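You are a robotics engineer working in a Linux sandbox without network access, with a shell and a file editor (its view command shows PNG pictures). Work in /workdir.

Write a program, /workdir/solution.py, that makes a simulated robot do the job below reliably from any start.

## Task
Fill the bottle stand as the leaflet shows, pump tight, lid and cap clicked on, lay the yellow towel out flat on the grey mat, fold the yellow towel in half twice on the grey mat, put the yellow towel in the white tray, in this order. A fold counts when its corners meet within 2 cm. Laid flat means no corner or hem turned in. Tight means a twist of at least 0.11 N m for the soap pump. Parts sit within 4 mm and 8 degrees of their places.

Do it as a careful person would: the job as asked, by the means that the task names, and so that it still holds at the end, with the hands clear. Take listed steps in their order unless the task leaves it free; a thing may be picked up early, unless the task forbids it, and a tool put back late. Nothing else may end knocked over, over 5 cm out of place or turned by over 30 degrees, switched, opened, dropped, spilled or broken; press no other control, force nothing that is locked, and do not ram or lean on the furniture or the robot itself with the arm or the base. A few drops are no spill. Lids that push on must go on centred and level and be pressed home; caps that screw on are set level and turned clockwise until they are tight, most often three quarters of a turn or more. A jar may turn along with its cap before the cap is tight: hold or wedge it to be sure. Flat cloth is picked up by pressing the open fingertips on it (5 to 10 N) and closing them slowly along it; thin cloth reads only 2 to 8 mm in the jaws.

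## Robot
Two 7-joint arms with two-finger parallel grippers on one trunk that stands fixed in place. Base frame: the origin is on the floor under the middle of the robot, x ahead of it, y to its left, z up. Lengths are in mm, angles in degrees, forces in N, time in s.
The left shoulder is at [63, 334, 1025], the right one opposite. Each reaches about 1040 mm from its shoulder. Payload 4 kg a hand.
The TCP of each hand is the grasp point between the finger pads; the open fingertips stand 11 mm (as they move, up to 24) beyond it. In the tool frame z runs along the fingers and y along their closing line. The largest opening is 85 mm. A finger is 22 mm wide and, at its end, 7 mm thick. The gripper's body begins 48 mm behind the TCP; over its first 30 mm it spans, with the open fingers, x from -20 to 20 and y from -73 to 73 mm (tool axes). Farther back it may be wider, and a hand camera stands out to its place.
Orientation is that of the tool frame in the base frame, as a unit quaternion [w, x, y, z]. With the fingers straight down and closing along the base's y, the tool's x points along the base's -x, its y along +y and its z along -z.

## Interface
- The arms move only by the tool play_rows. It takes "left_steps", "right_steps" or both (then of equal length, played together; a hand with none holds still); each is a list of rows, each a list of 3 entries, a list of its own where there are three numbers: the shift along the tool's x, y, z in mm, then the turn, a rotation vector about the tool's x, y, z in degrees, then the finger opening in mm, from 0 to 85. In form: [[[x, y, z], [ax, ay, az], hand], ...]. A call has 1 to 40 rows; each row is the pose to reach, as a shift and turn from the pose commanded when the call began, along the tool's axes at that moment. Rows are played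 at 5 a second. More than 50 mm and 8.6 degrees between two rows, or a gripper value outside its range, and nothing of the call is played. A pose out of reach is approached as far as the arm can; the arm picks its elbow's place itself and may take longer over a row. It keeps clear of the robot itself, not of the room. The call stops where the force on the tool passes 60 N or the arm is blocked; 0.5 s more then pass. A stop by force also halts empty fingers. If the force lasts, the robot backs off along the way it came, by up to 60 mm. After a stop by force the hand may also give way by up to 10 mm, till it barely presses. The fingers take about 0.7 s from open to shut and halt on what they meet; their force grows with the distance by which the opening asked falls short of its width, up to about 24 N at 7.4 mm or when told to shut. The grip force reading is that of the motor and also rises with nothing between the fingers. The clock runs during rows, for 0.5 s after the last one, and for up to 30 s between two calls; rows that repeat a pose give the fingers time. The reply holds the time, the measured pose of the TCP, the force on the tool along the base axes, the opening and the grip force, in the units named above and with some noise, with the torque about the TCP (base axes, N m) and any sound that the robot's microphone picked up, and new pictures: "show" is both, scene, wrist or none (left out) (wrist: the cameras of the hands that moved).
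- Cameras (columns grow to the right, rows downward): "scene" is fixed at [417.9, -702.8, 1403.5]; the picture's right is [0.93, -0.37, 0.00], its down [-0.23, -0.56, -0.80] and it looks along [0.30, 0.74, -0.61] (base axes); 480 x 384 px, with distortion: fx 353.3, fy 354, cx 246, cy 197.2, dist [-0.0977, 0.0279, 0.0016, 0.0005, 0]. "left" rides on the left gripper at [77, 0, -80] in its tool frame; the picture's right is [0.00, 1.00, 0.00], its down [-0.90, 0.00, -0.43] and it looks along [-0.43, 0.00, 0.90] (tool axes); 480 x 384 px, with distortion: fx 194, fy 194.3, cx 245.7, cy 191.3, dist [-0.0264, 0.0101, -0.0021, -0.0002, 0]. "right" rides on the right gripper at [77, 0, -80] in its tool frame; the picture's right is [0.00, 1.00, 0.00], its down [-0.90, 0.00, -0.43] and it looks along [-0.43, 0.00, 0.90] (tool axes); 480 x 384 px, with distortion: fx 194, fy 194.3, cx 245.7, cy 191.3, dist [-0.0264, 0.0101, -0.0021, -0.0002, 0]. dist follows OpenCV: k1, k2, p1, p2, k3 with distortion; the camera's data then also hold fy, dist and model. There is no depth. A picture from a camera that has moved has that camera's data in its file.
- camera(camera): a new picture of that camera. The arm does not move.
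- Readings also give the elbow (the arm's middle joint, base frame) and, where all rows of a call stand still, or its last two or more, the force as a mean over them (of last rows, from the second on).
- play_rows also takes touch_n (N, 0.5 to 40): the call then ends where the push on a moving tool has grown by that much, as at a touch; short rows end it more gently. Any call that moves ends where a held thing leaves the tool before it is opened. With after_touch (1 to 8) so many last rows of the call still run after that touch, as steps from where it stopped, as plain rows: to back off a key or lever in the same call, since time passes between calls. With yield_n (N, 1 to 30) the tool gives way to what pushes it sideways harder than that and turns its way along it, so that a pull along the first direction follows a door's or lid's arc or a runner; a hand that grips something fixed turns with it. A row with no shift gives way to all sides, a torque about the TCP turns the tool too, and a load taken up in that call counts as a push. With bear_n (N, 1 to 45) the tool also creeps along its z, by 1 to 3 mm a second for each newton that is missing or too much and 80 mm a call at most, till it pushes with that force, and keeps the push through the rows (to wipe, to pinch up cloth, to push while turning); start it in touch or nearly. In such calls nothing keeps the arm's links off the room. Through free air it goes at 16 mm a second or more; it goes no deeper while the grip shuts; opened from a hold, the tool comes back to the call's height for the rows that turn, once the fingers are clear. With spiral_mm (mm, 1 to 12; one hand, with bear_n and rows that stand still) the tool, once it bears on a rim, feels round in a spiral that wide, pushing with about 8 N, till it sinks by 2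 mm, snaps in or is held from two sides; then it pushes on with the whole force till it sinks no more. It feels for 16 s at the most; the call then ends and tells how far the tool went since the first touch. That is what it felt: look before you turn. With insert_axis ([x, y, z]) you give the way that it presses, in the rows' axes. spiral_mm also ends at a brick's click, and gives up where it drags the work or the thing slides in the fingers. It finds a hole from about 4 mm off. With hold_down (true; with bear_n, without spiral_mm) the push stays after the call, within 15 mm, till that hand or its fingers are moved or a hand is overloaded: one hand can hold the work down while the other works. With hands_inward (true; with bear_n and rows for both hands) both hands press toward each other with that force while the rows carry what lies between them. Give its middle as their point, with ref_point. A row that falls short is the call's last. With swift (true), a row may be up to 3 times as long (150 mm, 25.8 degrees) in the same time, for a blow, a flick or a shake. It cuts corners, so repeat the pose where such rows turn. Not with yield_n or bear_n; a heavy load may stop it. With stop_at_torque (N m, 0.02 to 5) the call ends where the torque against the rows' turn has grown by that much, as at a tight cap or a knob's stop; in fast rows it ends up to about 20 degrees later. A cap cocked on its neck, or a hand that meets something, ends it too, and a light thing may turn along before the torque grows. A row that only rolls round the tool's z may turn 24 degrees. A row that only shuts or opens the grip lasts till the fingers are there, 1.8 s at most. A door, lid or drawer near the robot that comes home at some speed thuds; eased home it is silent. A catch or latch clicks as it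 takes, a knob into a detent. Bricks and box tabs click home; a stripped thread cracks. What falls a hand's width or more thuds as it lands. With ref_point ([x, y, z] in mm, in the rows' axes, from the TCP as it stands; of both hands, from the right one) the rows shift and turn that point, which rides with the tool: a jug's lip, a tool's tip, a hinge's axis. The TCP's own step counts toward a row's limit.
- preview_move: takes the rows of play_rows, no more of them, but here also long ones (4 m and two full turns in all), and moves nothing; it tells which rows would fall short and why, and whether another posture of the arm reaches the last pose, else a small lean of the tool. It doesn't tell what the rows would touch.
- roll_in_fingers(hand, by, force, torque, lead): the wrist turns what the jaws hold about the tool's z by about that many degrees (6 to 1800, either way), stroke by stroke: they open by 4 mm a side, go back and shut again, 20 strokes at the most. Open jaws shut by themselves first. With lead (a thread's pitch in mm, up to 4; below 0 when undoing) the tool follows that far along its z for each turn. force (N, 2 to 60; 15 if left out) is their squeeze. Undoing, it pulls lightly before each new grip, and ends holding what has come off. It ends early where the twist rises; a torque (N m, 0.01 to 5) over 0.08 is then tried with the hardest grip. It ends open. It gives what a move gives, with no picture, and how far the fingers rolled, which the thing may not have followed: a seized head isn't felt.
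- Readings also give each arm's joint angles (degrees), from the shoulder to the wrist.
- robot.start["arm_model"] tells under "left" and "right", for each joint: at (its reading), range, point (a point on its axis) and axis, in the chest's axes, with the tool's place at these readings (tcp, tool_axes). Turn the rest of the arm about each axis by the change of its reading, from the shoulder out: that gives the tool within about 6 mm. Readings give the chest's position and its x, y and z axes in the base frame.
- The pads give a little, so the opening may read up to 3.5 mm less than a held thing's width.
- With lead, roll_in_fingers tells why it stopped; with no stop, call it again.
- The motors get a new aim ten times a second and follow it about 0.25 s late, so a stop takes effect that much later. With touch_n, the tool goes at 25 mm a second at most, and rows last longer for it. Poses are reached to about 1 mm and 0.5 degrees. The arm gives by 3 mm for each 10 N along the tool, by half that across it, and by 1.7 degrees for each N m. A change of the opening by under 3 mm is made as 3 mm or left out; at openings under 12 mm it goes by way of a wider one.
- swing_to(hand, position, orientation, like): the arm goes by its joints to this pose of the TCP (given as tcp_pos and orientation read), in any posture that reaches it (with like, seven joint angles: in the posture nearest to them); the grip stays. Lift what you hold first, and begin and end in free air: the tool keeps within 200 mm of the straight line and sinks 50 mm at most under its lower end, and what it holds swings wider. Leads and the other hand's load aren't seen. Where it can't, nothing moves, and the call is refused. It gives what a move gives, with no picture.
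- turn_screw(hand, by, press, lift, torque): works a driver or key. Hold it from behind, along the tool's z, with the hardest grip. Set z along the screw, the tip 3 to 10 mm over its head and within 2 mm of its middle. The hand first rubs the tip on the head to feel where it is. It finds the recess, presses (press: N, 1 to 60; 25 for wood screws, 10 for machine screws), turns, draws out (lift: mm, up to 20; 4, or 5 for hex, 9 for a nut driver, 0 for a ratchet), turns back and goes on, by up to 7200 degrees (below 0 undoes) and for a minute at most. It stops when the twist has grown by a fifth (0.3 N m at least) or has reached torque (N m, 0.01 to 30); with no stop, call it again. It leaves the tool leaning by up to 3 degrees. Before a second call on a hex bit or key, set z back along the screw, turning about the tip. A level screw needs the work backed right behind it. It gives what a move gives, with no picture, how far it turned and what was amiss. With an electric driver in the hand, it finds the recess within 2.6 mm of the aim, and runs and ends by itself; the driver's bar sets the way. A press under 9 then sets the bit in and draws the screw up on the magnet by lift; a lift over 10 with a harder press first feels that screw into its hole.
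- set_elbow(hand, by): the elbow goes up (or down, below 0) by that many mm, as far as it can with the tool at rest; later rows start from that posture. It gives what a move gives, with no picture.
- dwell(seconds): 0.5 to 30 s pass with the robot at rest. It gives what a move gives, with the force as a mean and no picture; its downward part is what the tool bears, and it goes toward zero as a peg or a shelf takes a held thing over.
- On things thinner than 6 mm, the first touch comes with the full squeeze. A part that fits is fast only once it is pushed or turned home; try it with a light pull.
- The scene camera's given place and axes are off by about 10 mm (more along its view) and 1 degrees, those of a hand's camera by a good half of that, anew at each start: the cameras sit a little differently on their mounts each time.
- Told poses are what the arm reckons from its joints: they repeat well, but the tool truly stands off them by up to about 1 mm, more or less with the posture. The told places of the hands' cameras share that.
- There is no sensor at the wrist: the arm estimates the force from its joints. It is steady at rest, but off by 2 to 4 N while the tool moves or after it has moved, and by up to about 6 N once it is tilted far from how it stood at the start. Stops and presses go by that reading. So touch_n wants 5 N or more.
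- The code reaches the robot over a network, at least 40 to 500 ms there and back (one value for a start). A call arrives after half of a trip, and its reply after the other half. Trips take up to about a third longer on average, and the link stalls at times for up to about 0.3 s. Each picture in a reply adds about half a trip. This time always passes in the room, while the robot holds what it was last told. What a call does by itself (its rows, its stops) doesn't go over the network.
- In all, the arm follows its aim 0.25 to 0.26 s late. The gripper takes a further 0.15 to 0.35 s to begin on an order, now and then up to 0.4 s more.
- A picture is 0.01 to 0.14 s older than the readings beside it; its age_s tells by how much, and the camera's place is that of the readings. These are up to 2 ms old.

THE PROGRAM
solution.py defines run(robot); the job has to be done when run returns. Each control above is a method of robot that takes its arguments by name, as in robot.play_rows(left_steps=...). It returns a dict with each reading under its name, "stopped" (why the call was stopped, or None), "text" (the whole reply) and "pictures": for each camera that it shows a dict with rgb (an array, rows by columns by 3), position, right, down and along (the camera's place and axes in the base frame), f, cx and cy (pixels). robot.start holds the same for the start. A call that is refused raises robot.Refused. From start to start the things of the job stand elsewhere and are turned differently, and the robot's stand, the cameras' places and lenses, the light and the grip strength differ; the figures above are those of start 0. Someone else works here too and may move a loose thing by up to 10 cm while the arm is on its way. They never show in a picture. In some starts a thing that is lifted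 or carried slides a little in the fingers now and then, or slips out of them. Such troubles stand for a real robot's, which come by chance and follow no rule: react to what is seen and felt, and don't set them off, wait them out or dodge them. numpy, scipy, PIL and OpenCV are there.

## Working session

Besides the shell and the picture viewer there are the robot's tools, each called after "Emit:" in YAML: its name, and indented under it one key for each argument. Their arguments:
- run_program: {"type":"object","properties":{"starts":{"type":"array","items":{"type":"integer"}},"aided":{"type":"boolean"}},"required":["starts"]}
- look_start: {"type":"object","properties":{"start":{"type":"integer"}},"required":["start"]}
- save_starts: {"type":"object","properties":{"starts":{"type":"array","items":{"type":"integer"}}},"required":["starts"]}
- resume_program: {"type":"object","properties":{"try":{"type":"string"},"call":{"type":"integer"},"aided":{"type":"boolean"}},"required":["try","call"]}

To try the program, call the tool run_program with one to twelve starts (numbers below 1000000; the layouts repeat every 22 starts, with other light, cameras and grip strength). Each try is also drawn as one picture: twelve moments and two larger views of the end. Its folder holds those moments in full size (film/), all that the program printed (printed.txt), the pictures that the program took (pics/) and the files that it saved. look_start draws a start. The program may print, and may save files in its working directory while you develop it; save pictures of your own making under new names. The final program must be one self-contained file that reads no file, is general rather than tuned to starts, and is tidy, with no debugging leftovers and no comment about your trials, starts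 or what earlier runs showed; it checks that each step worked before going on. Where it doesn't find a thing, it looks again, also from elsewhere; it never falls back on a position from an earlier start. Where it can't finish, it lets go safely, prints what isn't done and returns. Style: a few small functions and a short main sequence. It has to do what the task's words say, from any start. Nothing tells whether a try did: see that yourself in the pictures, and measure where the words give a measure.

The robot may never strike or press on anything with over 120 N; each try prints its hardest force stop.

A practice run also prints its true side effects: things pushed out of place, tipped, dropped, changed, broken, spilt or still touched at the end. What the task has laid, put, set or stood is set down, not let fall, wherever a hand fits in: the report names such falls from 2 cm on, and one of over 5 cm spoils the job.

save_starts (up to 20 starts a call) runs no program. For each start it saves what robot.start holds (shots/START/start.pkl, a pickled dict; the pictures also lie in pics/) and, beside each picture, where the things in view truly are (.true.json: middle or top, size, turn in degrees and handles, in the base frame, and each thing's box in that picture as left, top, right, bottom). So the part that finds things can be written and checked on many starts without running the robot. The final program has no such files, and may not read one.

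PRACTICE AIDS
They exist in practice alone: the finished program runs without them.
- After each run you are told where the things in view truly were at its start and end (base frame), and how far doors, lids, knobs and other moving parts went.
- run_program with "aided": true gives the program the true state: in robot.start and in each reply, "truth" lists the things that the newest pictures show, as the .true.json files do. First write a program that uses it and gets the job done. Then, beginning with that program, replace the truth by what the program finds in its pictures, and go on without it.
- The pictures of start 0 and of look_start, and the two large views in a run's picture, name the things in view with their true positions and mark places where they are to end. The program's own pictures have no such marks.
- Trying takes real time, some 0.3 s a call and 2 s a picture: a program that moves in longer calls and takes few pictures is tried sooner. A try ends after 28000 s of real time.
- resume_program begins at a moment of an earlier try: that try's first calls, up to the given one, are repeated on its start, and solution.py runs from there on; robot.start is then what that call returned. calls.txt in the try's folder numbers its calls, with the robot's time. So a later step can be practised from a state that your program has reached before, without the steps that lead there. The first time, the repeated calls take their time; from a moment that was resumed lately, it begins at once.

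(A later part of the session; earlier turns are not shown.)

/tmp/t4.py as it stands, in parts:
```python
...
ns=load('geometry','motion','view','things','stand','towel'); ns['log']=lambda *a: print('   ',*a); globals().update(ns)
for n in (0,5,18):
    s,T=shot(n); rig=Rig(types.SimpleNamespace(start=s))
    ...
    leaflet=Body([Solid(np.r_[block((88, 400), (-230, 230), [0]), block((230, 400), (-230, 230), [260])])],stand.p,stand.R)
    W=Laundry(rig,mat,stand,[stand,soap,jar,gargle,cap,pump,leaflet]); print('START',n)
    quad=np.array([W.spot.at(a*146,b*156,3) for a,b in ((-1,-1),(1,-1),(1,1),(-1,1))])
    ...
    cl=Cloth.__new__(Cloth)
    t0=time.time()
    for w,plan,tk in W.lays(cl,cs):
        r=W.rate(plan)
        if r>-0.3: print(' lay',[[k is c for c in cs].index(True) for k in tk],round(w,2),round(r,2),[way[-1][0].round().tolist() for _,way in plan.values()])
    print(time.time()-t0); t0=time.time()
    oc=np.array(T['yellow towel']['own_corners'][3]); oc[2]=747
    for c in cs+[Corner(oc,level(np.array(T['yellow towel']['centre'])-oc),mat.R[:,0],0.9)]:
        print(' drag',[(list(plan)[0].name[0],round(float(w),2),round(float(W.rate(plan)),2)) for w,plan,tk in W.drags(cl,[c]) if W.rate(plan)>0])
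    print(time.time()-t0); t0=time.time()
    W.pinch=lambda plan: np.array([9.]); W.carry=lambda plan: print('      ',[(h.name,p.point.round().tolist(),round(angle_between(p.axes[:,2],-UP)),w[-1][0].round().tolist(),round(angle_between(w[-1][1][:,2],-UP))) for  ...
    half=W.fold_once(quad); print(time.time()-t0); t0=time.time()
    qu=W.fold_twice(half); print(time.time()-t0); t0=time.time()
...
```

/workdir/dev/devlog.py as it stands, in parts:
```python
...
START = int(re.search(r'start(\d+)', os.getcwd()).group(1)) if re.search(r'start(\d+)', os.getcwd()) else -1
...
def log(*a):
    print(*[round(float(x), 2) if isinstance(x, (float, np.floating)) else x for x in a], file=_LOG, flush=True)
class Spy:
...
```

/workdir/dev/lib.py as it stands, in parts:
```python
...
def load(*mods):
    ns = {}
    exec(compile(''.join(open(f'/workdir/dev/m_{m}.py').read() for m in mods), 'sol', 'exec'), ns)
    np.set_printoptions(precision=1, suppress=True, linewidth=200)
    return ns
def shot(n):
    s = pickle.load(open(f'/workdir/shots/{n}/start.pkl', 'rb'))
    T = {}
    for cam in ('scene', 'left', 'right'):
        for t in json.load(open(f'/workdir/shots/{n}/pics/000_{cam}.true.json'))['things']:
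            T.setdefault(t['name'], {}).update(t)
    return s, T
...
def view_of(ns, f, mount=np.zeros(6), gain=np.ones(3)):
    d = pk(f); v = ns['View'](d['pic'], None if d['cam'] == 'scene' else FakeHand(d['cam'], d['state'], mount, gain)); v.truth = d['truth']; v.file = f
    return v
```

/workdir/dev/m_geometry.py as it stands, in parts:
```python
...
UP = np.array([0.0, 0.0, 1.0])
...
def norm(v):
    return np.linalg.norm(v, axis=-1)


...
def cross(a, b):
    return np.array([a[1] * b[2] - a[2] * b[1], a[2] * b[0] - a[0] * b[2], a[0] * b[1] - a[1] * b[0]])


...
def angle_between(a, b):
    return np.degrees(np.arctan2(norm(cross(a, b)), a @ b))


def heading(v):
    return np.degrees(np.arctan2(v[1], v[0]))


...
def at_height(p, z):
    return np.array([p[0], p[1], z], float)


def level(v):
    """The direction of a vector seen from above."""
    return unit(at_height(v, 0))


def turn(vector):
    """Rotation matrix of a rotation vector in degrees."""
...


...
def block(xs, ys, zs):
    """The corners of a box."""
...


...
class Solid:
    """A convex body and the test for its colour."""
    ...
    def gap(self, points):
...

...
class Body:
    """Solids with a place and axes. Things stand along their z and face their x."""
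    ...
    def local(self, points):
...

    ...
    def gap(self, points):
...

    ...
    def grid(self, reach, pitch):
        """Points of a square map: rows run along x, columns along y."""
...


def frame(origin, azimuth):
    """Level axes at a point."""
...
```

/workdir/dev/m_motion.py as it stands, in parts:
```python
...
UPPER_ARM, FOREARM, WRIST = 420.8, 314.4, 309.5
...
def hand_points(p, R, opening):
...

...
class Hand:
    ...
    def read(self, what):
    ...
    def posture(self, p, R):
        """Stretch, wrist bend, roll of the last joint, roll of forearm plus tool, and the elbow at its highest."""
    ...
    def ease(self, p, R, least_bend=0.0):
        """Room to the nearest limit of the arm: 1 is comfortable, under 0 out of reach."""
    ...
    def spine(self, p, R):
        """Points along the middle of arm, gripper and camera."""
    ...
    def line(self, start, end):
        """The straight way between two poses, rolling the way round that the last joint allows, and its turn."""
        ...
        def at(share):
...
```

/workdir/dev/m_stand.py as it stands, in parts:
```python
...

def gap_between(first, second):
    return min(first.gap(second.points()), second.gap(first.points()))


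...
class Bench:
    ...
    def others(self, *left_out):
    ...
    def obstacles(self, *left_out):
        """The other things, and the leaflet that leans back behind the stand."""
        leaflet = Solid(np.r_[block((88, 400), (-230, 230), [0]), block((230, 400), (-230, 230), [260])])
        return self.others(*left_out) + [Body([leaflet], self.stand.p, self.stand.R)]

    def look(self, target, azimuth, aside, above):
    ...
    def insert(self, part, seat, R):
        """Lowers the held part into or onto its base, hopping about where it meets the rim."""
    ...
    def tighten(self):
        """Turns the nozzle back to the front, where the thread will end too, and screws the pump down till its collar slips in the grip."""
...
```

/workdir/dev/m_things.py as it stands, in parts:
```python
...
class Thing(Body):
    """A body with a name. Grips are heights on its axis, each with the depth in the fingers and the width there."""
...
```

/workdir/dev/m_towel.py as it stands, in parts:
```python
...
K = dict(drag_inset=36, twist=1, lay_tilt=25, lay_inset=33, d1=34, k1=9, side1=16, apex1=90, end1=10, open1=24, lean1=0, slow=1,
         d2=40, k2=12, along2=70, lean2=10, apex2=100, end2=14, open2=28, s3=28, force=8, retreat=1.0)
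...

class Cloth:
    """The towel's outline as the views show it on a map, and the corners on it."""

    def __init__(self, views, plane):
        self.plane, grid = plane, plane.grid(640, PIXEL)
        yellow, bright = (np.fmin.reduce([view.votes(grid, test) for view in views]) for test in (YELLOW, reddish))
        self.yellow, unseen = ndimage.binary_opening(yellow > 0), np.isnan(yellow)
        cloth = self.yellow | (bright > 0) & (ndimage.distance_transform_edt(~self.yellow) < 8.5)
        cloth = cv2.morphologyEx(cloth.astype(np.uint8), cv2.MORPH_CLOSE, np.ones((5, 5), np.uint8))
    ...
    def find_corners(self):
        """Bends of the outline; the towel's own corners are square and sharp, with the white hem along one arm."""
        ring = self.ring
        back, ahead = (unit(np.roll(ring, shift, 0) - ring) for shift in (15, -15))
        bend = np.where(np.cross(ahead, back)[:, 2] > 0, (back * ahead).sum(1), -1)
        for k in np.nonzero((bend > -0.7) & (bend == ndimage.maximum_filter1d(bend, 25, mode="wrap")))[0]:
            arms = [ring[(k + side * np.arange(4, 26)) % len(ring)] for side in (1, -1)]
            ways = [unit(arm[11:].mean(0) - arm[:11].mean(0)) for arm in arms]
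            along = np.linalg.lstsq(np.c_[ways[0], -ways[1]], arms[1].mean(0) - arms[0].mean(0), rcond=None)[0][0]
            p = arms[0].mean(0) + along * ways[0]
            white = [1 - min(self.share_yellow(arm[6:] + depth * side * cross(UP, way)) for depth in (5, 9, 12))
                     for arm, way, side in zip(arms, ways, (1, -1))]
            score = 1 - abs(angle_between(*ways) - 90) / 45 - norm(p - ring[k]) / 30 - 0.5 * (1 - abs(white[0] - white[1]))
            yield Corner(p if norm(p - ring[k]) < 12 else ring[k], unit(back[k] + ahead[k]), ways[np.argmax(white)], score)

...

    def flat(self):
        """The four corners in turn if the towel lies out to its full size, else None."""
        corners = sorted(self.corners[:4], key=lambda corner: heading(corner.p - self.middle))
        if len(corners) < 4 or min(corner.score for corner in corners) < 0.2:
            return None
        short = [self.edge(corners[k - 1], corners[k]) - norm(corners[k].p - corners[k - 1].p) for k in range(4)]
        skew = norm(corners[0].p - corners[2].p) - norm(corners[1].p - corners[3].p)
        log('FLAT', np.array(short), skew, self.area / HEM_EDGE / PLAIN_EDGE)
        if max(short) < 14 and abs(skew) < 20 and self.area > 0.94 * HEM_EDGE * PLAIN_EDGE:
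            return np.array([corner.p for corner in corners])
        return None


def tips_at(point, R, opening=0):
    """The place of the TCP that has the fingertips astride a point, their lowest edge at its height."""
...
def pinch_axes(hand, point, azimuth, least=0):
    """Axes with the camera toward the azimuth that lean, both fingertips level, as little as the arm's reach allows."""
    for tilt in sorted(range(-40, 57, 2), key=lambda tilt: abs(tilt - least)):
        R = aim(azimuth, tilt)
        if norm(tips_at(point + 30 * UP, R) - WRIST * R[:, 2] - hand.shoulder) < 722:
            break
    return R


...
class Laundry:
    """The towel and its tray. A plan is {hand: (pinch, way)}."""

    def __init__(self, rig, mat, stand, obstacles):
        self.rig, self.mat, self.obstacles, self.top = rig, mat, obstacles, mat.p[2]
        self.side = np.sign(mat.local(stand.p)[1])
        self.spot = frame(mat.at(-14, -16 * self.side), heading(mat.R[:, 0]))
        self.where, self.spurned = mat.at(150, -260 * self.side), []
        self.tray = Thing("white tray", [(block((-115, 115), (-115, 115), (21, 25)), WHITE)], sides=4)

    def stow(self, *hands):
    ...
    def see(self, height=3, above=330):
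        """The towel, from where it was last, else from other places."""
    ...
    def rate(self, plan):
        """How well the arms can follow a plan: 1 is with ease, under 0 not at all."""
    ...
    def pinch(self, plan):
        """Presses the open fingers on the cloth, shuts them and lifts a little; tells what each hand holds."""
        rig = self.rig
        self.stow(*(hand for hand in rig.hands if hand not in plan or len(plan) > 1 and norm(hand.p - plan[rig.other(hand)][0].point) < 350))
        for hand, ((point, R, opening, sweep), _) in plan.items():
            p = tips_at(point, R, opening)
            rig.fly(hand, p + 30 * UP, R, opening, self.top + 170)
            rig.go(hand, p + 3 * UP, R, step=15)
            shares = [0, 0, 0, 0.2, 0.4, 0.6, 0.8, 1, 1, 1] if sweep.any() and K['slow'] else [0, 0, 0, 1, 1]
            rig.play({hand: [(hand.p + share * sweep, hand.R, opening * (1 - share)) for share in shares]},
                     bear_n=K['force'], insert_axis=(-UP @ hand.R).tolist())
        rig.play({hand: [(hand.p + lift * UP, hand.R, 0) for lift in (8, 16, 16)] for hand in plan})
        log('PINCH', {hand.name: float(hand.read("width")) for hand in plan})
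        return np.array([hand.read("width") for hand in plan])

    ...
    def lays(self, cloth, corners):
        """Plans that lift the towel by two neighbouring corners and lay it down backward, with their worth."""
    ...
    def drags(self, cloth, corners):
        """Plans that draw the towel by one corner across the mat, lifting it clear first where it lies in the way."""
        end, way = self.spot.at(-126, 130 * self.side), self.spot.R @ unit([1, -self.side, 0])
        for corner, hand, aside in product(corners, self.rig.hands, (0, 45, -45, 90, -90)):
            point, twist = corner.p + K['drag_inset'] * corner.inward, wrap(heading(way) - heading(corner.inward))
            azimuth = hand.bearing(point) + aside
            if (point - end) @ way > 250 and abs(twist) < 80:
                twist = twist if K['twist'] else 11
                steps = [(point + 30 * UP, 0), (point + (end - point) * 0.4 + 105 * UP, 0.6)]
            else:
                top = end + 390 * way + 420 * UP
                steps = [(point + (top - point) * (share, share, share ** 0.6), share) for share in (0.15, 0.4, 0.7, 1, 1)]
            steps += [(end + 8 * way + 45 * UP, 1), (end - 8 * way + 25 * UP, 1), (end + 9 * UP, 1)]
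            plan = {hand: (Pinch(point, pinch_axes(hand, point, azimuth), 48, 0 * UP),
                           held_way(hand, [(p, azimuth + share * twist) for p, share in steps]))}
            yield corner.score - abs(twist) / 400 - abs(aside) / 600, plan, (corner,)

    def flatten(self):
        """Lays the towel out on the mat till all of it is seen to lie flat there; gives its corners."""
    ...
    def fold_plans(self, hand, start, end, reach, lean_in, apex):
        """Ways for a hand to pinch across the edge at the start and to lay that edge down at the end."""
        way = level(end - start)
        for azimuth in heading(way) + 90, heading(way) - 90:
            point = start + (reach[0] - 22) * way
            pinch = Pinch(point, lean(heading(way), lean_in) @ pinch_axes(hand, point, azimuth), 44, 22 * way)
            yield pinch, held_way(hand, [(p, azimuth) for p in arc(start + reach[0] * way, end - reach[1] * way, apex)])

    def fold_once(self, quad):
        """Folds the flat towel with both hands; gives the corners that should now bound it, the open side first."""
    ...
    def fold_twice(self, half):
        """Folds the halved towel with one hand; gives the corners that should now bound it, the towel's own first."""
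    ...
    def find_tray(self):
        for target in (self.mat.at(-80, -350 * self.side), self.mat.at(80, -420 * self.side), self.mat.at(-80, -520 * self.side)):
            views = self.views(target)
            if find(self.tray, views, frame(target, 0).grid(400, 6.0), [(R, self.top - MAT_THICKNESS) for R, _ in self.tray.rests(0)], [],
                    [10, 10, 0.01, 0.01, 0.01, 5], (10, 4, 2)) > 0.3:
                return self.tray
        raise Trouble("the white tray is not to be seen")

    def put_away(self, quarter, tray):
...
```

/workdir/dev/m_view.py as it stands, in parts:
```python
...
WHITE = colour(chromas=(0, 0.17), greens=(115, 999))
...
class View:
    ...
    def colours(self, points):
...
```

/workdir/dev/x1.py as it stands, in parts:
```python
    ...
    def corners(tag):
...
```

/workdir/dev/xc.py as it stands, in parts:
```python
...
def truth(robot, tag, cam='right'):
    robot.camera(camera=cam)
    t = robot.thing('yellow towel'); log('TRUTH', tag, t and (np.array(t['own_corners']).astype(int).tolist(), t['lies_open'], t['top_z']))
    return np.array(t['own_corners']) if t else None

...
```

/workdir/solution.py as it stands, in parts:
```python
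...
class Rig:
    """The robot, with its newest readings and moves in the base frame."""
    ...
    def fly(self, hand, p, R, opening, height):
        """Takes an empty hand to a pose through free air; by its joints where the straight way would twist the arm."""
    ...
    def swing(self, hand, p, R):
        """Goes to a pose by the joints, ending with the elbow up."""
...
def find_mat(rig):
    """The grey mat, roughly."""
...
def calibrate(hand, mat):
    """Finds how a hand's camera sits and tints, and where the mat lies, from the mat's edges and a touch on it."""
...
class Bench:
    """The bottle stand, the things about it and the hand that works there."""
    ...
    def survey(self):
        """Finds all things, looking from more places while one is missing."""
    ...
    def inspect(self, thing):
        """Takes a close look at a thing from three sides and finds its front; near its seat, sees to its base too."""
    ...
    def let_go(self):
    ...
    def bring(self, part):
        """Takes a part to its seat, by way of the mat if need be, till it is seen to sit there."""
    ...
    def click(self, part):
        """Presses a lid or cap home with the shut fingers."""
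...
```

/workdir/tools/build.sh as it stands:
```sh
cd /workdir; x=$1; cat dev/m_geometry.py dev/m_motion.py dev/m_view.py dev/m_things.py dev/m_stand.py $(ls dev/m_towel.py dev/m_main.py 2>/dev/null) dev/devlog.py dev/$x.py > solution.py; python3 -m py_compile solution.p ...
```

```bash
cd /workdir; cat > /tmp/dbg.py <<'E'
def why(W,plan):
    poses = {hand: [(tips_at(pinch.point, pinch.axes, pinch.opening), pinch.axes), *way] for hand, (pinch, way) in plan.items()}
    for h in plan:
        print('  ',h.name,'ease',[round(float(h.ease(p,R,25)),2) for p,R in poses[h]],'tilt',[round(angle_between(R[:,2],-UP)) for p,R in poses[h]],'post',np.array(h.posture(*poses[h][0])[:4]).round(),np.array(h.posture(*poses[h][-1])[:4]).round(),
          'gap',[round(min(b.gap(hand_points(p,R,44)) for b in W.obstacles)) for p,R in poses[h]])
    if len(plan)>1: print('   arms',[round(norm(a.spine(*f)[:,None]-b.spine(*s)).min()) for (a,b) in [list(plan)] for f,s in zip(*poses.values())])
E
python3 - <<'E'
s=open('/tmp/t4.py').read()
a=s.index("    t0=time.time()\n    for w,plan")
s=s[:a].replace("for n in (0,5,18)","exec(open('/tmp/dbg.py').read())\nfor n in (0,18)")+'''
    for w,plan,tk in W.lays(cl,cs):
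        if tk[0] is cs[3] and tk[1] is cs[0] and (w>1.85 or n==18) or n==18 and tk[0] is cs[3] and tk[1] is cs[2] and w>1.75 or n==18 and tk[0] is cs[0] and tk[1] is cs[1] and w>1.75: print([[k is c for c in cs].index(True) for k in tk],w); why(W,plan)
    if n==18:
        for (a,b,c,d) in ((0,1,2,3),(3,2,1,0)):
            print('fold',a,b)
            a,b,c,d=quad[[a,b,c,d]]; inset=16*level(b-a)
            L=list(W.fold_plans(rig.left,a+inset,d+inset+10*UP,(34,25),0,90)); R=list(W.fold_plans(rig.right,b-inset,c-inset+10*UP,(34,25),0,90))
            for l,r in zip(L,R): why(W,{rig.left:l,rig.right:r})
'''
open('/tmp/t5.py','w').write(s)
E
python3 /tmp/t5.py 2>&1 | cut -c1-260
```

```text
START 0
[3, 0] 2.0
   left ease [-0.24, 1.0, 0.28, 0.45, 0.45, 1.0, 1.0, 1.0] tilt [24, 0, 10, 34, 34, 0, 0, 0] post [405.   0.  -0.  -0.] [534.  45.   0.   0.] gap [110, 100, 159, 119, 119, 108, 101, 101]
   right ease [0.11, 1.0, 0.42, 0.45, 0.45, 1.0, 1.0, 1.0] tilt [24, 0, 18, 40, 40, 0, 0, 0] post [461.   7.  -0.  -0.] [590.  52.  -0.  -0.] gap [240, 208, 207, 193, 193, 215, 219, 213]
   arms [257, 221, 237, 262, 262, 221, 221, 221]
START 18
[0, 1] 1.82
   left ease [0.31, 0.44, 0.64, -2.78, -2.78, 0.47, 0.45, 0.35] tilt [32, 38, 58, 58, 58, 14, 12, 12] post [719.  45.  -0.  -0.] [717.  67. 106. 106.] gap [224, 221, 198, 131, 131, 119, 122, 122]
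   right ease [-0.15, 1.0, 1.0, 0.31, 0.31, 0.23, -0.07, -0.01] tilt [24, 0, 0, 0, 0, 0, 0, 0] post [422.   2.  -0.   0.] [300.  15.  95.  95.] gap [173, 175, 205, 180, 180, 232, 236, 227]
   arms [158, 184, 263, 253, 253, 212, 210, 210]
[0, 1] 1.9
   left ease [0.31, 0.56, 0.52, 0.46, 0.46, 0.33, 0.47, 0.54] tilt [32, 30, 30, 30, 30, 32, 34, 34] post [719.  45.  -0.  -0.] [709.  39.  -0.  -0.] gap [224, 208, 224, 233, 233, 233, 229, 224]
   right ease [-0.15, 1.0, 1.0, 0.27, 0.27, 1.0, 1.0, 1.0] tilt [24, 0, 0, 8, 8, 0, 0, 0] post [422.   2.  -0.   0.] [549.  47.  -0.  -0.] gap [173, 107, 116, 166, 166, 167, 177, 172]
   arms [158, 154, 184, 168, 168, 143, 143, 149]
[3, 0] 2.0
   left ease [1.0, 0.35, 0.72, -2.48, -2.48, 0.38, 0.36, 0.26] tilt [24, 30, 58, 58, 58, 16, 14, 14] post [664.  39.  -0.  -0.] [720.  67.   0.   0.] gap [110, 106, 156, 128, 128, 117, 114, 103]
   right ease [-3.07, 1.0, 1.0, 0.8, 0.8, 0.44, 0.14, 0.2] tilt [24, 0, 0, 0, 0, 0, 0, 0] post [177.  39.   0.  -0.] [308.  16.  -0.  -0.] gap [231, 209, 209, 174, 174, 216, 220, 210]
   arms [261, 264, 278, 277, 277, 252, 251, 251]
[3, 0] 1.72
   left ease [1.0, 0.23, 0.46, 0.51, 0.51, 0.55, 0.44, 0.51] tilt [24, 14, 18, 26, 26, 30, 30, 30] post [664.  39.  -0.  -0.] [ 710.   44. -108. -107.] gap [110, 135, 186, 210, 210, 235, 241, 236]
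   right ease [-3.07, 1.0, 1.0, 0.34, 0.34, 1.0, 1.0, 1.0] tilt [24, 0, 0, 6, 6, 0, 0, 0] post [177.  39.   0.  -0.] [560.  48. -92. -92.] gap [231, 203, 175, 142, 142, 128, 138, 133]
   arms [261, 259, 280, 210, 210, 134, 131, 137]
[3, 0] 1.7199999999999998
   left ease [1.0, 0.41, -0.32, -3.62, -3.62, -0.83, -0.81, -0.86] tilt [24, 32, 58, 58, 58, 58, 58, 58] post [664.  39.  -0.  -0.] [766.  25.  93.  93.] gap [110, 126, 196, 242, 242, 27, 22, 17]
   right ease [-3.07, 1.0, 1.0, 1.0, 1.0, 1.0, 1.0, 1.0] tilt [24, 0, 0, 0, 0, 0, 0, 0] post [177.  39.   0.  -0.] [417.  30. 128. 128.] gap [231, 276, 361, 372, 372, 98, 93, 93]
   arms [261, 245, 177, 105, 105, 53, 52, 53]
[3, 2] 1.82
   left ease [1.0, 0.4, -0.08, -4.35, -4.35, 0.68, 0.65, 0.55] tilt [24, 30, 58, 58, 58, 32, 30, 30] post [664.  39.  -0.  -0.] [ 709.   44. -108. -107.] gap [110, 139, 220, 198, 198, 237, 238, 237]
   right ease [0.36, 1.0, 0.41, 0.5, 0.5, 1.0, 1.0, 1.0] tilt [24, 0, 8, 12, 12, 0, 0, 0] post [498.  12.   0.   0.] [415.  29. -74. -74.] gap [2, 30, 78, 110, 110, 95, 96, 95]
   arms [180, 164, 114, 84, 84, 123, 120, 124]
[3, 2] 1.9
   left ease [1.0, 0.38, 0.43, 0.6, 0.6, 0.17, 0.25, 0.24] tilt [24, 22, 36, 52, 52, 14, 14, 14] post [664.  39.  -0.  -0.] [721.  67.   0.   0.] gap [110, 150, 259, 337, 337, 120, 114, 103]
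   right ease [0.36, 1.0, 1.0, 1.0, 1.0, 1.0, 1.0, 1.0] tilt [24, 0, 0, 0, 0, 0, 0, 0] post [498.  12.   0.   0.] [626.  58.   0.   0.] gap [2, 56, 125, 226, 226, 4, -1, -6]
   arms [180, 186, 148, 88, 88, 211, 211, 211]
fold 0 1
   left ease [0.34, 0.34, 0.3, 0.29, 0.16, 0.09] tilt [40, 28, 24, 20, 16, 12] post [717.  46. 127. 157.] [726.  72. 167. 167.] gap [239, 244, 186, 147, 134, 111]
   right ease [-0.25, -0.08, 0.13, 0.33, 0.53, 0.62] tilt [0, 0, 0, 0, 0, 0] post [ 556.   47. -177. -177.] [ 633.   60. -151. -151.] gap [184, 137, 83, 56, 35, 14]
   arms [67, 145, 159, 180, 206, 214]
   left ease [0.34, 0.34, 0.3, 0.29, 0.41, 0.13] tilt [40, 28, 24, 20, 16, 12] post [717.  46. -53. -23.] [726.  72. -13. -13.] gap [239, 244, 186, 147, 134, 107]
   right ease [1.0, 1.0, 1.0, 1.0, 1.0, 1.0] tilt [0, 0, 0, 0, 0, 0] post [556.  47.   3.   3.] [633.  60.  29.  29.] gap [184, 137, 83, 56, 9, -12]
   arms [67, 145, 159, 180, 206, 217]
fold 3 2
   left ease [0.45, 0.41, 0.34, 0.33, 0.54, 0.51] tilt [14, 16, 20, 24, 30, 32] post [713.  64. -14. -11.] [711.  42. -29. -30.] gap [100, 134, 147, 183, 247, 237]
   right ease [1.0, 1.0, 1.0, 1.0, 1.0, 1.0] tilt [0, 0, 0, 0, 0, 0] post [638.  60.  30.  30.] [558.  48.   4.   4.] gap [-18, 5, 54, 84, 140, 171]
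   arms [213, 206, 182, 161, 146, 146]
   left ease [0.03, 0.17, 0.31, 0.33, 0.54, 0.51] tilt [14, 16, 20, 24, 30, 32] post [713.  64. 166. 169.] [711.  42. 151. 150.] gap [115, 134, 147, 183, 247, 237]
   right ease [0.65, 0.52, 0.34, 0.14, -0.1, -0.2] tilt [0, 0, 0, 0, 0, 0] post [ 638.   60. -150. -150.] [ 558.   48. -176. -176.] gap [9, 32, 54, 84, 140, 171]
   arms [213, 206, 182, 161, 146, 146]
```

```bash
cd /workdir; python3 - <<'E'
import sys; sys.path.insert(0,'dev')
from lib import *
ns=load('geometry'); globals().update(ns)
for n in range(22):
    s,T=shot(n); mat=frame(T['grey mat']['top'],T['grey mat']['yaw']+90)
    L=[t for k,t in T.items() if 'leaf' in k]
    if n==0: print(L, s['arm_model']['right']['range'])
    if L: print(n, mat.local(np.array(L[0]['centre'])), L[0].get('size'), L[0].get('yaw'), L[0].get('tilt'), 'stand', mat.local(np.array(T['bottle stand']['centre'])) if 'bottle stand' in T else None,'tray', mat.local(np.array(T['white tray']['centre']))[:2], 'corner', mat.local(np.array(T['yellow towel']['own_corners'][3])))
E
```

```text
[] [[-175.0, 175.0], [-126.0, 126.0], [-175.0, 175.0], [2.0, 145.0], [-175.0, 175.0], [-117.0, 117.0], [-175.0, 175.0]]
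```

```bash
cd /workdir; python3 - <<'E'
import sys; sys.path.insert(0,'dev')
from lib import *
ns=load('geometry'); globals().update(ns)
for n in range(22):
    s,T=shot(n); mat=frame(T['grey mat']['top'],T['grey mat']['yaw']+90)
    if n==0: print(list(T))
    L=[t for k,t in T.items() if 'sheet' in k or 'instr' in k or 'card' in k or 'plan' in k or 'pict' in k]
    f=lambda k: mat.local(np.array(T[k]['centre'])).round().tolist() if k in T else None
    print(n, L and (mat.local(np.array(L[0]['centre'])).round().tolist(), L[0].get('size'), L[0].get('yaw'), L[0].get('tilt')), 'stand', f('bottle stand'),'tray', f('white tray'), 'corner', mat.local(np.array(T['yellow towel']['own_corners'][3])).round().tolist())
E
```

```text
['soap bottle', 'freshener jar', 'gargle bottle', 'soap pump', 'vented lid', 'dosing cap', 'yellow towel', 'grey mat', 'white tray', 'pump holder', 'bottle stand']
0 [] stand [45.0, 323.0, 9.0] tray [-83.0, -370.0, 8.0] corner [58.0, -186.0, 4.0]
1 [] stand [45.0, 323.0, 9.0] tray [-89.0, -337.0, 8.0] corner [62.0, -206.0, 0.0]
2 [] stand [45.0, 323.0, 9.0] tray [-70.0, -335.0, 8.0] corner [25.0, -217.0, 30.0]
3 [] stand [45.0, 323.0, 9.0] tray [-78.0, -358.0, 8.0] corner [76.0, -208.0, 0.0]
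4 [] stand [45.0, 323.0, 9.0] tray [-74.0, -346.0, 8.0] corner [21.0, -217.0, 27.0]
5 [] stand [45.0, 323.0, 9.0] tray [-89.0, -325.0, 8.0] corner [132.0, -210.0, 0.0]
6 [] stand None tray [-83.0, -346.0, 8.0] corner [115.0, -218.0, -1.0]
7 [] stand None tray [-75.0, -374.0, 8.0] corner [78.0, -193.0, 2.0]
8 [] stand None tray [-78.0, -373.0, 8.0] corner [93.0, -258.0, -1.0]
9 [] stand [45.0, 323.0, 9.0] tray [-74.0, -383.0, 8.0] corner [85.0, -191.0, 3.0]
10 [] stand None tray [-70.0, -335.0, 8.0] corner [70.0, -185.0, 5.0]
11 [] stand [45.0, 323.0, 9.0] tray [-75.0, -342.0, 8.0] corner [22.0, -217.0, 29.0]
12 [] stand [45.0, 323.0, 9.0] tray [-78.0, -335.0, 8.0] corner [22.0, -217.0, 29.0]
13 [] stand None tray [-81.0, -339.0, 8.0] corner [68.0, -174.0, 3.0]
14 [] stand [45.0, 323.0, 9.0] tray [-79.0, -351.0, 8.0] corner [89.0, -269.0, -1.0]
15 [] stand [45.0, 323.0, 9.0] tray [-70.0, -335.0, 8.0] corner [99.0, -172.0, 3.0]
16 [] stand [45.0, 323.0, 9.0] tray [-90.0, -368.0, 8.0] corner [34.0, -236.0, 0.0]
17 [] stand [45.0, 323.0, 9.0] tray [-79.0, -371.0, 8.0] corner [74.0, -257.0, -1.0]
18 [] stand None tray [-78.0, -370.0, 8.0] corner [61.0, -181.0, 5.0]
19 [] stand None tray [-89.0, -328.0, 8.0] corner [78.0, -195.0, 1.0]
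20 [] stand [45.0, 323.0, 9.0] tray [-75.0, -324.0, 8.0] corner [56.0, -180.0, 5.0]Traceback (most recent call last):
  File "<stdin>", line 9, in <module>
  File "<stdin>", line 8, in <lambda>
KeyError: 'centre'
```

```bash
cd /workdir; cat > /tmp/t6.py <<'E'
import sys; sys.path.insert(0,'/workdir/dev')
from lib import *
ns=load('geometry','motion','view','things'); globals().update(ns)
ims=[]
for run,f,mat in (('018_start21','008_right',frame((499.6,-512,740),-45)),('018_start4','004_left',frame((715,90,740),0)),('018_start5','004_left',frame((715,-110,740),0))):
    v=view_of(ns,f'/workdir/runs/{run}/v/{f}.pkl'); g=frame(mat.at(150,200),heading(mat.R[:,0])+180).grid(300,1.5)
    im=np.ascontiguousarray(np.clip(v.colours(g),0,255).astype(np.uint8)[...,::-1])
    for x in (100,200,300): cv2.line(im,(0,int((450-x)/1.5)),(400,int((450-x)/1.5)),(0,0,255),1)
    ims.append(im)
cv2.imwrite('/workdir/viz/a.png',np.hstack(ims))
E
python3 /tmp/t6.py
```

```text
(no output)
```

View /workdir/viz/a.png

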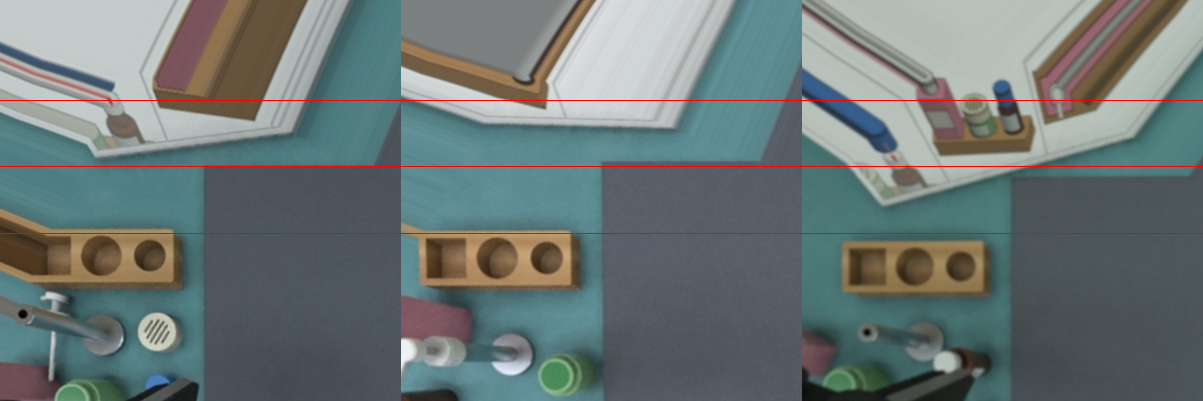

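```bash
cd /workdir; python3 - <<'E'
s=open('dev/m_towel.py').read()
s=s.replace('''        if norm(tips_at(point + 30 * UP, R) - WRIST * R[:, 2] - hand.shoulder) < 722:
            break
''','''        if min(hand.ease(tips_at(point + rise * UP, R), R, 38) for rise in (0, 30)) > 0.2:
            break
''')
s=s.replace('''    def __init__(self, rig, mat, stand, obstacles):
        self.rig, self.mat, self.obstacles, self.top = rig, mat, obstacles, mat.p[2]
        self.side = np.sign(mat.local(stand.p)[1])
        self.spot = frame(mat.at(-14, -16 * self.side), heading(mat.R[:, 0]))
        self.where, self.spurned = mat.at(150, -260 * self.side), []
        self.tray = Thing("white tray", [(block((-115, 115), (-115, 115), (21, 25)), WHITE)], sides=4)
''','''    def __init__(self, rig, mat, things):
        self.rig, self.mat, self.top = rig, mat, mat.p[2]
        self.side = np.sign(mat.local(things[0].p)[1])
        self.spot = frame(mat.at(-14, -16 * self.side), heading(mat.R[:, 0]))
        self.where = mat.at(150, -260 * self.side)
        self.tray = Thing("white tray", [(block((-115, 115), (-115, 115), (21, 25)), WHITE)], sides=4)
        self.walls = Body([Solid(block((111, 115), (-115, 115), (0, 25)) @ turn(a * UP)) for a in range(0, 360, 90)])
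        self.obstacles = [*things, self.walls, leaflet(mat.at(200, 205 * self.side), mat.R)]
        self.find_tray()
''')
s=s.replace('''(10, 4, 2)) > 0.3:
                return self.tray''','''(10, 4, 2)) > 0.3:
                self.walls.p, self.walls.R = self.tray.p, self.tray.R
                return self.tray''')
s=s.replace('''        for corner, hand, aside in product(corners, self.rig.hands, (0, 45, -45, 90, -90)):
            point, twist = corner.p + K['drag_inset'] * corner.inward,''','''        for corner, hand, aside, deeper in product(corners, self.rig.hands, (0, 45, -45, 90, -90), (0, 12, 24)):
            point, twist = corner.p + (K['drag_inset'] + deeper) * corner.inward,''')
s=s.replace("- abs(aside) / 600, plan","- abs(aside) / 600 - deeper / 100, plan")
s=s.replace("shares = [0, 0, 0, 0.2, 0.4, 0.6, 0.8, 1, 1, 1] if sweep.any() and K['slow'] else [0, 0, 0, 1, 1]","shares = [0, 0, 0, 0.22, 0.44, 0.66, 1, 1, 1, 1] if sweep.any() else [0, 0, 0, 1, 1]")
s=s.replace("44, 22 * way)","44, 22 * way * K['slow'])")
s=s.replace('''    def flat(self):''','''    def bounds(self, quad):
        """The four corners of the outline, whose sides should run about as those of the given ones do."""
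        quad, lines = quad + self.middle - quad.mean(0), []
        for k in range(4):
            side = frame((quad[k - 1] + quad[k]) / 2, heading(quad[k] - quad[k - 1]))
            along, across, _ = side.local(self.ring).T
            near = (abs(along) < 0.4 * norm(quad[k] - quad[k - 1])) & (abs(across) < 50)
            slope, offset = np.polyfit(along[near], across[near], 1) if near.sum() > 10 else (0, 0)
            lines.append((side.at(0, offset), side.R @ (1, slope, 0)))
        return np.array([crossing(*lines[k], *lines[(k + 1) % 4]) for k in range(4)])

    def flat(self):''')
s=s.replace('''            along = np.linalg.lstsq(np.c_[ways[0], -ways[1]], arms[1].mean(0) - arms[0].mean(0), rcond=None)[0][0]
            p = arms[0].mean(0) + along * ways[0]
''','''            p = crossing(arms[0].mean(0), ways[0], arms[1].mean(0), ways[1])
''')
s=s.replace('''class Cloth:''','''def crossing(p, way, other, other_way):
    """Where two lines meet."""
    return p + way * np.linalg.lstsq(np.c_[way, -other_way], other - p, rcond=None)[0][0]


class Cloth:''')
s=s.replace("np.cross(ahead, back)[:, 2] > 0","np.cross(ahead, back)[:, 2] > 0")
open('dev/m_towel.py','w').write(s)
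s=open('dev/m_stand.py').read()
s=s.replace('''        leaflet = Solid(np.r_[block((88, 400), (-230, 230), [0]), block((230, 400), (-230, 230), [260])])
        return self.others(*left_out) + [Body([leaflet], self.stand.p, self.stand.R)]
''','''        return self.others(*left_out) + [leaflet(self.stand.at(88, 0), self.stand.R)]
''')
s=s.replace('''def gap_between(''','''def leaflet(foot, R):
    """The room that the leaflet takes as it leans back from its foot."""
    return Body([Solid(np.r_[block((0, 310), (-230, 230), [-5]), block((142, 310), (-230, 230), [260])])], foot, R)


def gap_between(''')
open('dev/m_stand.py','w').write(s)
s=open('/tmp/t4.py').read()
s=s.replace("W=Laundry(rig,mat,stand,[stand,soap,jar,gargle,cap,pump,leaflet])","Laundry.find_tray=lambda s: None; W=Laundry(rig,mat,[stand,soap,jar,gargle,cap,pump]); W.walls.p=at_height(T['white tray']['top'],740); W.walls.R=turn(T['white tray']['yaw']*UP)")
s=s.replace("if W.rate(plan)>0])","if W.rate(plan)>0][:3])").replace("(0,5,18)","(0,5,18,4)").replace("r>-0.3","r>-0.1")
open('/tmp/t4.py','w').write(s)
E
python3 /tmp/t4.py 2>&1 | cut -c1-200
```

```text
START 0
 lay [0, 1] 1.82 0.38 [[568.0, 196.0, 775.0], [568.0, -48.0, 775.0]]
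 lay [1, 0] 1.62 0.5 [[831.0, 201.0, 775.0], [828.0, -54.0, 774.0]]
 lay [2, 1] 1.8 0.19 [[829.0, 205.0, 776.0], [825.0, -58.0, 777.0]]
 lay [2, 3] 1.82 0.36 [[568.0, 196.0, 775.0], [568.0, -48.0, 775.0]]
 lay [3, 0] 2.0 0.54 [[578.0, 206.0, 775.0], [578.0, -58.0, 775.0]]
 lay [3, 2] 1.62 0.01 [[829.0, 198.0, 775.0], [830.0, -56.0, 774.0]]
1.1545655727386475
 drag [('l', 0.67, 0.6), ('l', 0.55, 0.6), ('l', 0.43, 0.6)]
 drag [('l', 0.38, 0.44), ('l', 0.26, 0.46), ('l', 0.14, 0.47)]
 drag [('l', 0.68, 0.55), ('l', 0.56, 0.56), ('l', 0.44, 0.56)]
 drag [('l', 0.9, 0.6), ('l', 0.78, 0.6), ('l', 0.66, 0.6)]
 drag [('l', 0.85, 0.49), ('l', 0.73, 0.48), ('l', 0.61, 0.47)]
4.912064552307129
    PLAN fold1 0.628 0.0 [90, 90]
       [('left', [567.0, 214.0, 747.0], 0, [818.0, 213.0, 781.0], 10), ('right', [567.0, -66.0, 747.0], 0, [815.0, -61.0, 781.0], 18)]
0.7599906921386719
    PLAN fold2 0.528 -90.0 [('left', 0)]
       [('left', [777.0, 212.0, 747.0], 10, [779.0, -50.0, 793.0], 18)]
0.45188140869140625
    PLAN tray 0.2936920824575191 [('left', -45, [685.0, -325.0, 780.0])]
       [('left', [827.0, -62.0, 744.0], 28, [685.0, -325.0, 780.0], 40)]
0.2791273593902588
START 5
 lay [0, 1] 1.82 0.49 [[568.0, -4.0, 775.0], [568.0, -248.0, 775.0]]
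 lay [2, 1] 1.8 0.49 [[823.0, 6.0, 777.0], [829.0, -258.0, 776.0]]
 lay [2, 3] 1.82 0.26 [[568.0, -4.0, 775.0], [568.0, -248.0, 775.0]]
 lay [3, 0] 2.0 0.53 [[578.0, 6.0, 775.0], [578.0, -258.0, 775.0]]
 lay [3, 2] 1.62 0.39 [[827.0, 4.0, 773.0], [831.0, -253.0, 775.0]]
1.0561151504516602
 drag [('r', 0.67, 0.6), ('r', 0.55, 0.6), ('r', 0.43, 0.6)]
 drag [('r', 0.38, 0.54), ('r', 0.26, 0.54), ('r', 0.14, 0.55)]
 drag [('r', 0.68, 0.51), ('r', 0.56, 0.52), ('r', 0.44, 0.52)]
 drag [('r', 0.9, 0.6), ('r', 0.78, 0.6), ('r', 0.66, 0.6)]
 drag [('r', 0.88, 0.53), ('r', 0.76, 0.52), ('r', 0.64, 0.51)]
4.051107883453369
    PLAN fold1 0.62 0.0 [-90, 90]
       [('left', [567.0, 14.0, 747.0], 0, [814.0, 8.0, 781.0], 20), ('right', [567.0, -266.0, 747.0], 0, [818.0, -265.0, 781.0], 10)]
0.7494230270385742
    PLAN fold2 0.5439999999999999 90.0 [('right', 0)]
       [('right', [777.0, -264.0, 747.0], 10, [780.0, -1.0, 793.0], 14)]
0.43415188789367676
    PLAN tray 0.3492855402831586 [('right', -135, [682.0, -381.0, 780.0])]
       [('right', [827.0, 10.0, 744.0], 26, [682.0, -381.0, 780.0], 0)]
0.34534764289855957
START 18
 lay [0, 1] 1.9 0.41 [[296.0, -516.0, 776.0], [470.0, -695.0, 775.0]]
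 lay [3, 0] 1.72 0.24 [[287.0, -501.0, 773.0], [484.0, -695.0, 775.0]]
1.3060650825500488
 drag [('r', 0.67, 0.58), ('r', 0.55, 0.58), ('r', 0.43, 0.58)]
 drag [('r', 0.38, 0.21), ('r', 0.26, 0.31), ('r', 0.14, 0.41)]
 drag [('r', 0.68, 0.6), ('r', 0.56, 0.6), ('r', 0.44, 0.6)]
 drag [('r', 0.9, 0.6), ('r', 0.78, 0.6), ('r', 0.66, 0.6)]
 drag [('r', 0.85, 0.6), ('r', 0.73, 0.6), ('r', 0.61, 0.6)]
3.9969778060913086
    PLAN fold1 0.46572091646803493 -135.0 [-45, -45]
       [('left', [488.0, -321.0, 747.0], 14, [296.0, -508.0, 782.0], 32), ('right', [672.0, -505.0, 747.0], 0, [477.0, -699.0, 781.0], 0)]
0.6550931930541992
    PLAN fold2 0.5599999999999999 135.0 [('right', -135)]
       [('right', [507.0, -666.0, 747.0], 10, [334.0, -492.0, 791.0], 0)]
0.3683934211730957
    PLAN tray 0.42128554028315934 [('right', 0, [104.0, -715.0, 780.0])]
       [('right', [292.0, -521.0, 744.0], 8, [104.0, -715.0, 780.0], 0)]
0.3736133575439453
START 4
 lay [0, 1] 1.82 0.38 [[568.0, 196.0, 775.0], [568.0, -48.0, 775.0]]
 lay [1, 0] 1.62 0.49 [[830.0, 202.0, 775.0], [828.0, -54.0, 774.0]]
 lay [2, 1] 1.8 0.24 [[828.0, 205.0, 777.0], [825.0, -58.0, 777.0]]
 lay [2, 3] 1.82 0.34 [[568.0, 196.0, 775.0], [568.0, -48.0, 775.0]]
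 lay [3, 0] 2.0 0.51 [[578.0, 206.0, 775.0], [578.0, -58.0, 775.0]]
 lay [3, 2] 1.62 0.01 [[828.0, 198.0, 775.0], [830.0, -56.0, 774.0]]
1.1970064640045166
 drag [('l', 0.67, 0.6), ('l', 0.55, 0.6), ('l', 0.43, 0.6)]
 drag [('l', 0.38, 0.43), ('l', 0.26, 0.45), ('l', 0.14, 0.46)]
 drag [('l', 0.68, 0.55), ('l', 0.56, 0.55), ('l', 0.44, 0.56)]
 drag [('l', 0.9, 0.6), ('l', 0.78, 0.6), ('l', 0.66, 0.6)]
 drag [('r', 0.85, 0.35), ('r', 0.73, 0.51), ('r', 0.61, 0.57)]
4.54157018661499
    PLAN fold1 0.628 0.0 [90, 90]
       [('left', [567.0, 214.0, 747.0], 0, [818.0, 213.0, 781.0], 10), ('right', [567.0, -66.0, 747.0], 0, [815.0, -61.0, 781.0], 18)]
0.7591598033905029
    PLAN fold2 0.52 -90.0 [('left', 1)]
       [('left', [777.0, 212.0, 747.0], 11, [778.0, -50.0, 793.0], 20)]
0.4584066867828369
    PLAN tray 0.41891291378598605 [('left', -45, [691.0, -306.0, 781.0])]
       [('left', [827.0, -62.0, 744.0], 30, [691.0, -306.0, 781.0], 38)]
0.2801389694213867
```

```bash
cd /workdir; python3 - <<'E'
s=open('dev/m_towel.py').read()
s=s.replace("- abs(aside) / 600 - deeper / 100, plan","- abs(aside) / 600 - deeper / 100 - norm(point - hand.shoulder) / 4000, plan")
open('dev/m_towel.py','w').write(s)
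E
cat > dev/xt.py <<'E'

def run(robot):
    robot = Spy(robot); rig = robot.rig = Rig(robot)
    try: job(robot, rig)
    except Exception: log(traceback.format_exc())

def begin(robot, rig):
    for h in rig.hands: rig.swing(h, *h.rest)
    mat, views = find_mat(rig), []
    for hand in reversed(rig.hands):
        if norm(hand.shoulder - mat.p) < 900:
            views += calibrate(hand, mat); rig.fly(hand, *hand.rest, 85, mat.p[2] + 190)
            log('MAT', mat.p, heading(mat.R[:, 0]), hand.mount.round(2).tolist(), hand.gain.round(2).tolist())
    return mat, Bench(rig, mat, views)

def bottles(robot, rig, B):
    B.survey()
    for part in (B.jar, B.gargle, B.soap, B.pump): B.bring(part)
    try: B.tighten()
    except Trouble as e: log('TROUBLE', e); B.let_go()
    for part in (B.lid, B.cap):
        B.bring(part); B.click(part)
    B.inspect(part)

def tc(robot): return np.array(robot.T['yellow towel']['own_corners'])

def towel_trials(robot, rig, W, choose, until):
    def note(cloth):
        c = tc(robot); log('SEEN', robot.n, robot.T['yellow towel']['lies_open'], f'{cloth.area / 292 / 312:.2f}', c[:, :2].astype(int).tolist(),
                           [(round(float(k.score), 2), int(norm(c[:, :2] - k.p[:2]).min())) for k in cloth.corners[:5]])
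    W.note = note
    rnd = np.random.RandomState(START); trial = 0
    while rig.reply['time_s'] < until:
        trial += 1
        pick = choose(rnd, trial); K.update(pick); log('TRIAL', trial, rig.reply['time_s'], pick)
        try:
            quad = W.flatten(); c0 = tc(robot)
            half = W.fold_once(quad)
            cloth = W.see(8); seen = cloth.bounds(half); c1 = tc(robot)
            t = level(half[0] + half[1] - half[2] - half[3]); u = level(half[1] - half[0]); F = frame(half[:2].mean(0), heading(t)); s = np.sign(F.R[:, 1] @ u)
            L = lambda p: (F.local(p) * (1, s, 1))[..., :2].round()
            l0 = L(c0); fix = sorted(np.argsort(l0[:, 0])[2:], key=lambda k: l0[k, 1]); mov = sorted(np.argsort(l0[:, 0])[:2], key=lambda k: l0[k, 1])
            log('F1', json.dumps(dict(n=robot.n, K=pick, err=(L(c1[mov]) - L(c1[fix])).tolist(), moved=(L(c1[fix]) - l0[fix]).tolist(), seen=L(seen).tolist(), want=L(half).tolist(), true=L(c1[fix + mov]).tolist(), before=l0[fix + mov].tolist())))
            if norm(L(c1[mov]) - L(c1[fix])).max() > 45: continue
            for again in range(3):
                try: quarter = W.fold_twice(seen); break
                except Trouble as e:
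                    log('TROUBLE', e); seen = W.see(8).bounds(half); c1 = tc(robot)
            else: continue
            cloth = W.see(14, 280); seen = cloth.bounds(quarter); c2 = tc(robot)
            t = level(quarter[0] + quarter[1] - quarter[2] - quarter[3]); u = level(quarter[0] - quarter[1]); F = frame(quarter[0], heading(t)); s = np.sign(F.R[:, 1] @ u)
            k = int(L(c1[fix[1]])[0] > L(c1[fix[0]])[0]); order = [fix[k], mov[k], mov[1 - k], fix[1 - k]]
            spread = lambda c: int(norm(c[:, None, :2] - c[None, :, :2]).max())
            log('F2', json.dumps(dict(n=robot.n, K=pick, spread=spread(c2), true=L(c2[order]).tolist(), z=(c2[order, 2] - 744).tolist(), before=L(c1[order]).tolist(), seen=L(seen).tolist(), want=L(quarter).tolist())))
            if spread(c2) > 50: continue
            tray = W.find_tray() if K.get('tray') else W.spot
            W.put_away(seen, tray)
            W.see(14, 280); c3 = tc(robot)
            log('F3', json.dumps(dict(n=robot.n, K=pick, spread=[spread(c2), spread(c3)], centre=(np.array(robot.T['yellow towel']['centre']) - tray.p)[:2].round().tolist(), open=robot.T['yellow towel']['lies_open'], top=robot.T['yellow towel']['top_z'],
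                rel=(c3[order] - c3.mean(0)).round().tolist())))
        except Trouble as e:
            log('TROUBLE', e)
            if 'flat' in str(e) or 'seen' in str(e) or 'corner' in str(e): break
E
cat > dev/x10.py <<'E'

def choose(r, trial):
    c = lambda *v: v[r.randint(len(v))]
    return dict(twist=c(0, 1), d1=c(30, 38), slow=c(1, 1, 0), retreat=c(0, 1), open1=c(24, 40), end1=c(8, 16), d2=c(34, 44), lean2=c(6, 14), s3=c(22, 30, 38), tray=int(trial > 1 and START % 2))

def job(robot, rig):
    mat, B = begin(robot, rig)
    if START in (21, 12, 6): return bottles(robot, rig, B)
    towel_trials(robot, rig, Laundry(rig, mat, [B.stand]), choose, 480)
E
cat tools/build.sh; sed -i 's#dev/devlog.py#dev/devlog.py dev/xt.py#' tools/build.sh; sh tools/build.sh x10; grep -c "def towel_trials" solution.py; python3 -m py_compile solution.py
```

```text
cd /workdir; x=$1; cat dev/m_geometry.py dev/m_motion.py dev/m_view.py dev/m_things.py dev/m_stand.py $(ls dev/m_towel.py dev/m_main.py 2>/dev/null) dev/devlog.py dev/$x.py > solution.py; python3 -m py_compile solution.py && wc -l solution.py
1638 solution.py
1
```

```bash
cd /workdir; sed -i 's/choose, 480/choose, 130/' dev/x10.py; sh tools/build.sh x10
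```

```text
1638 solution.py
```

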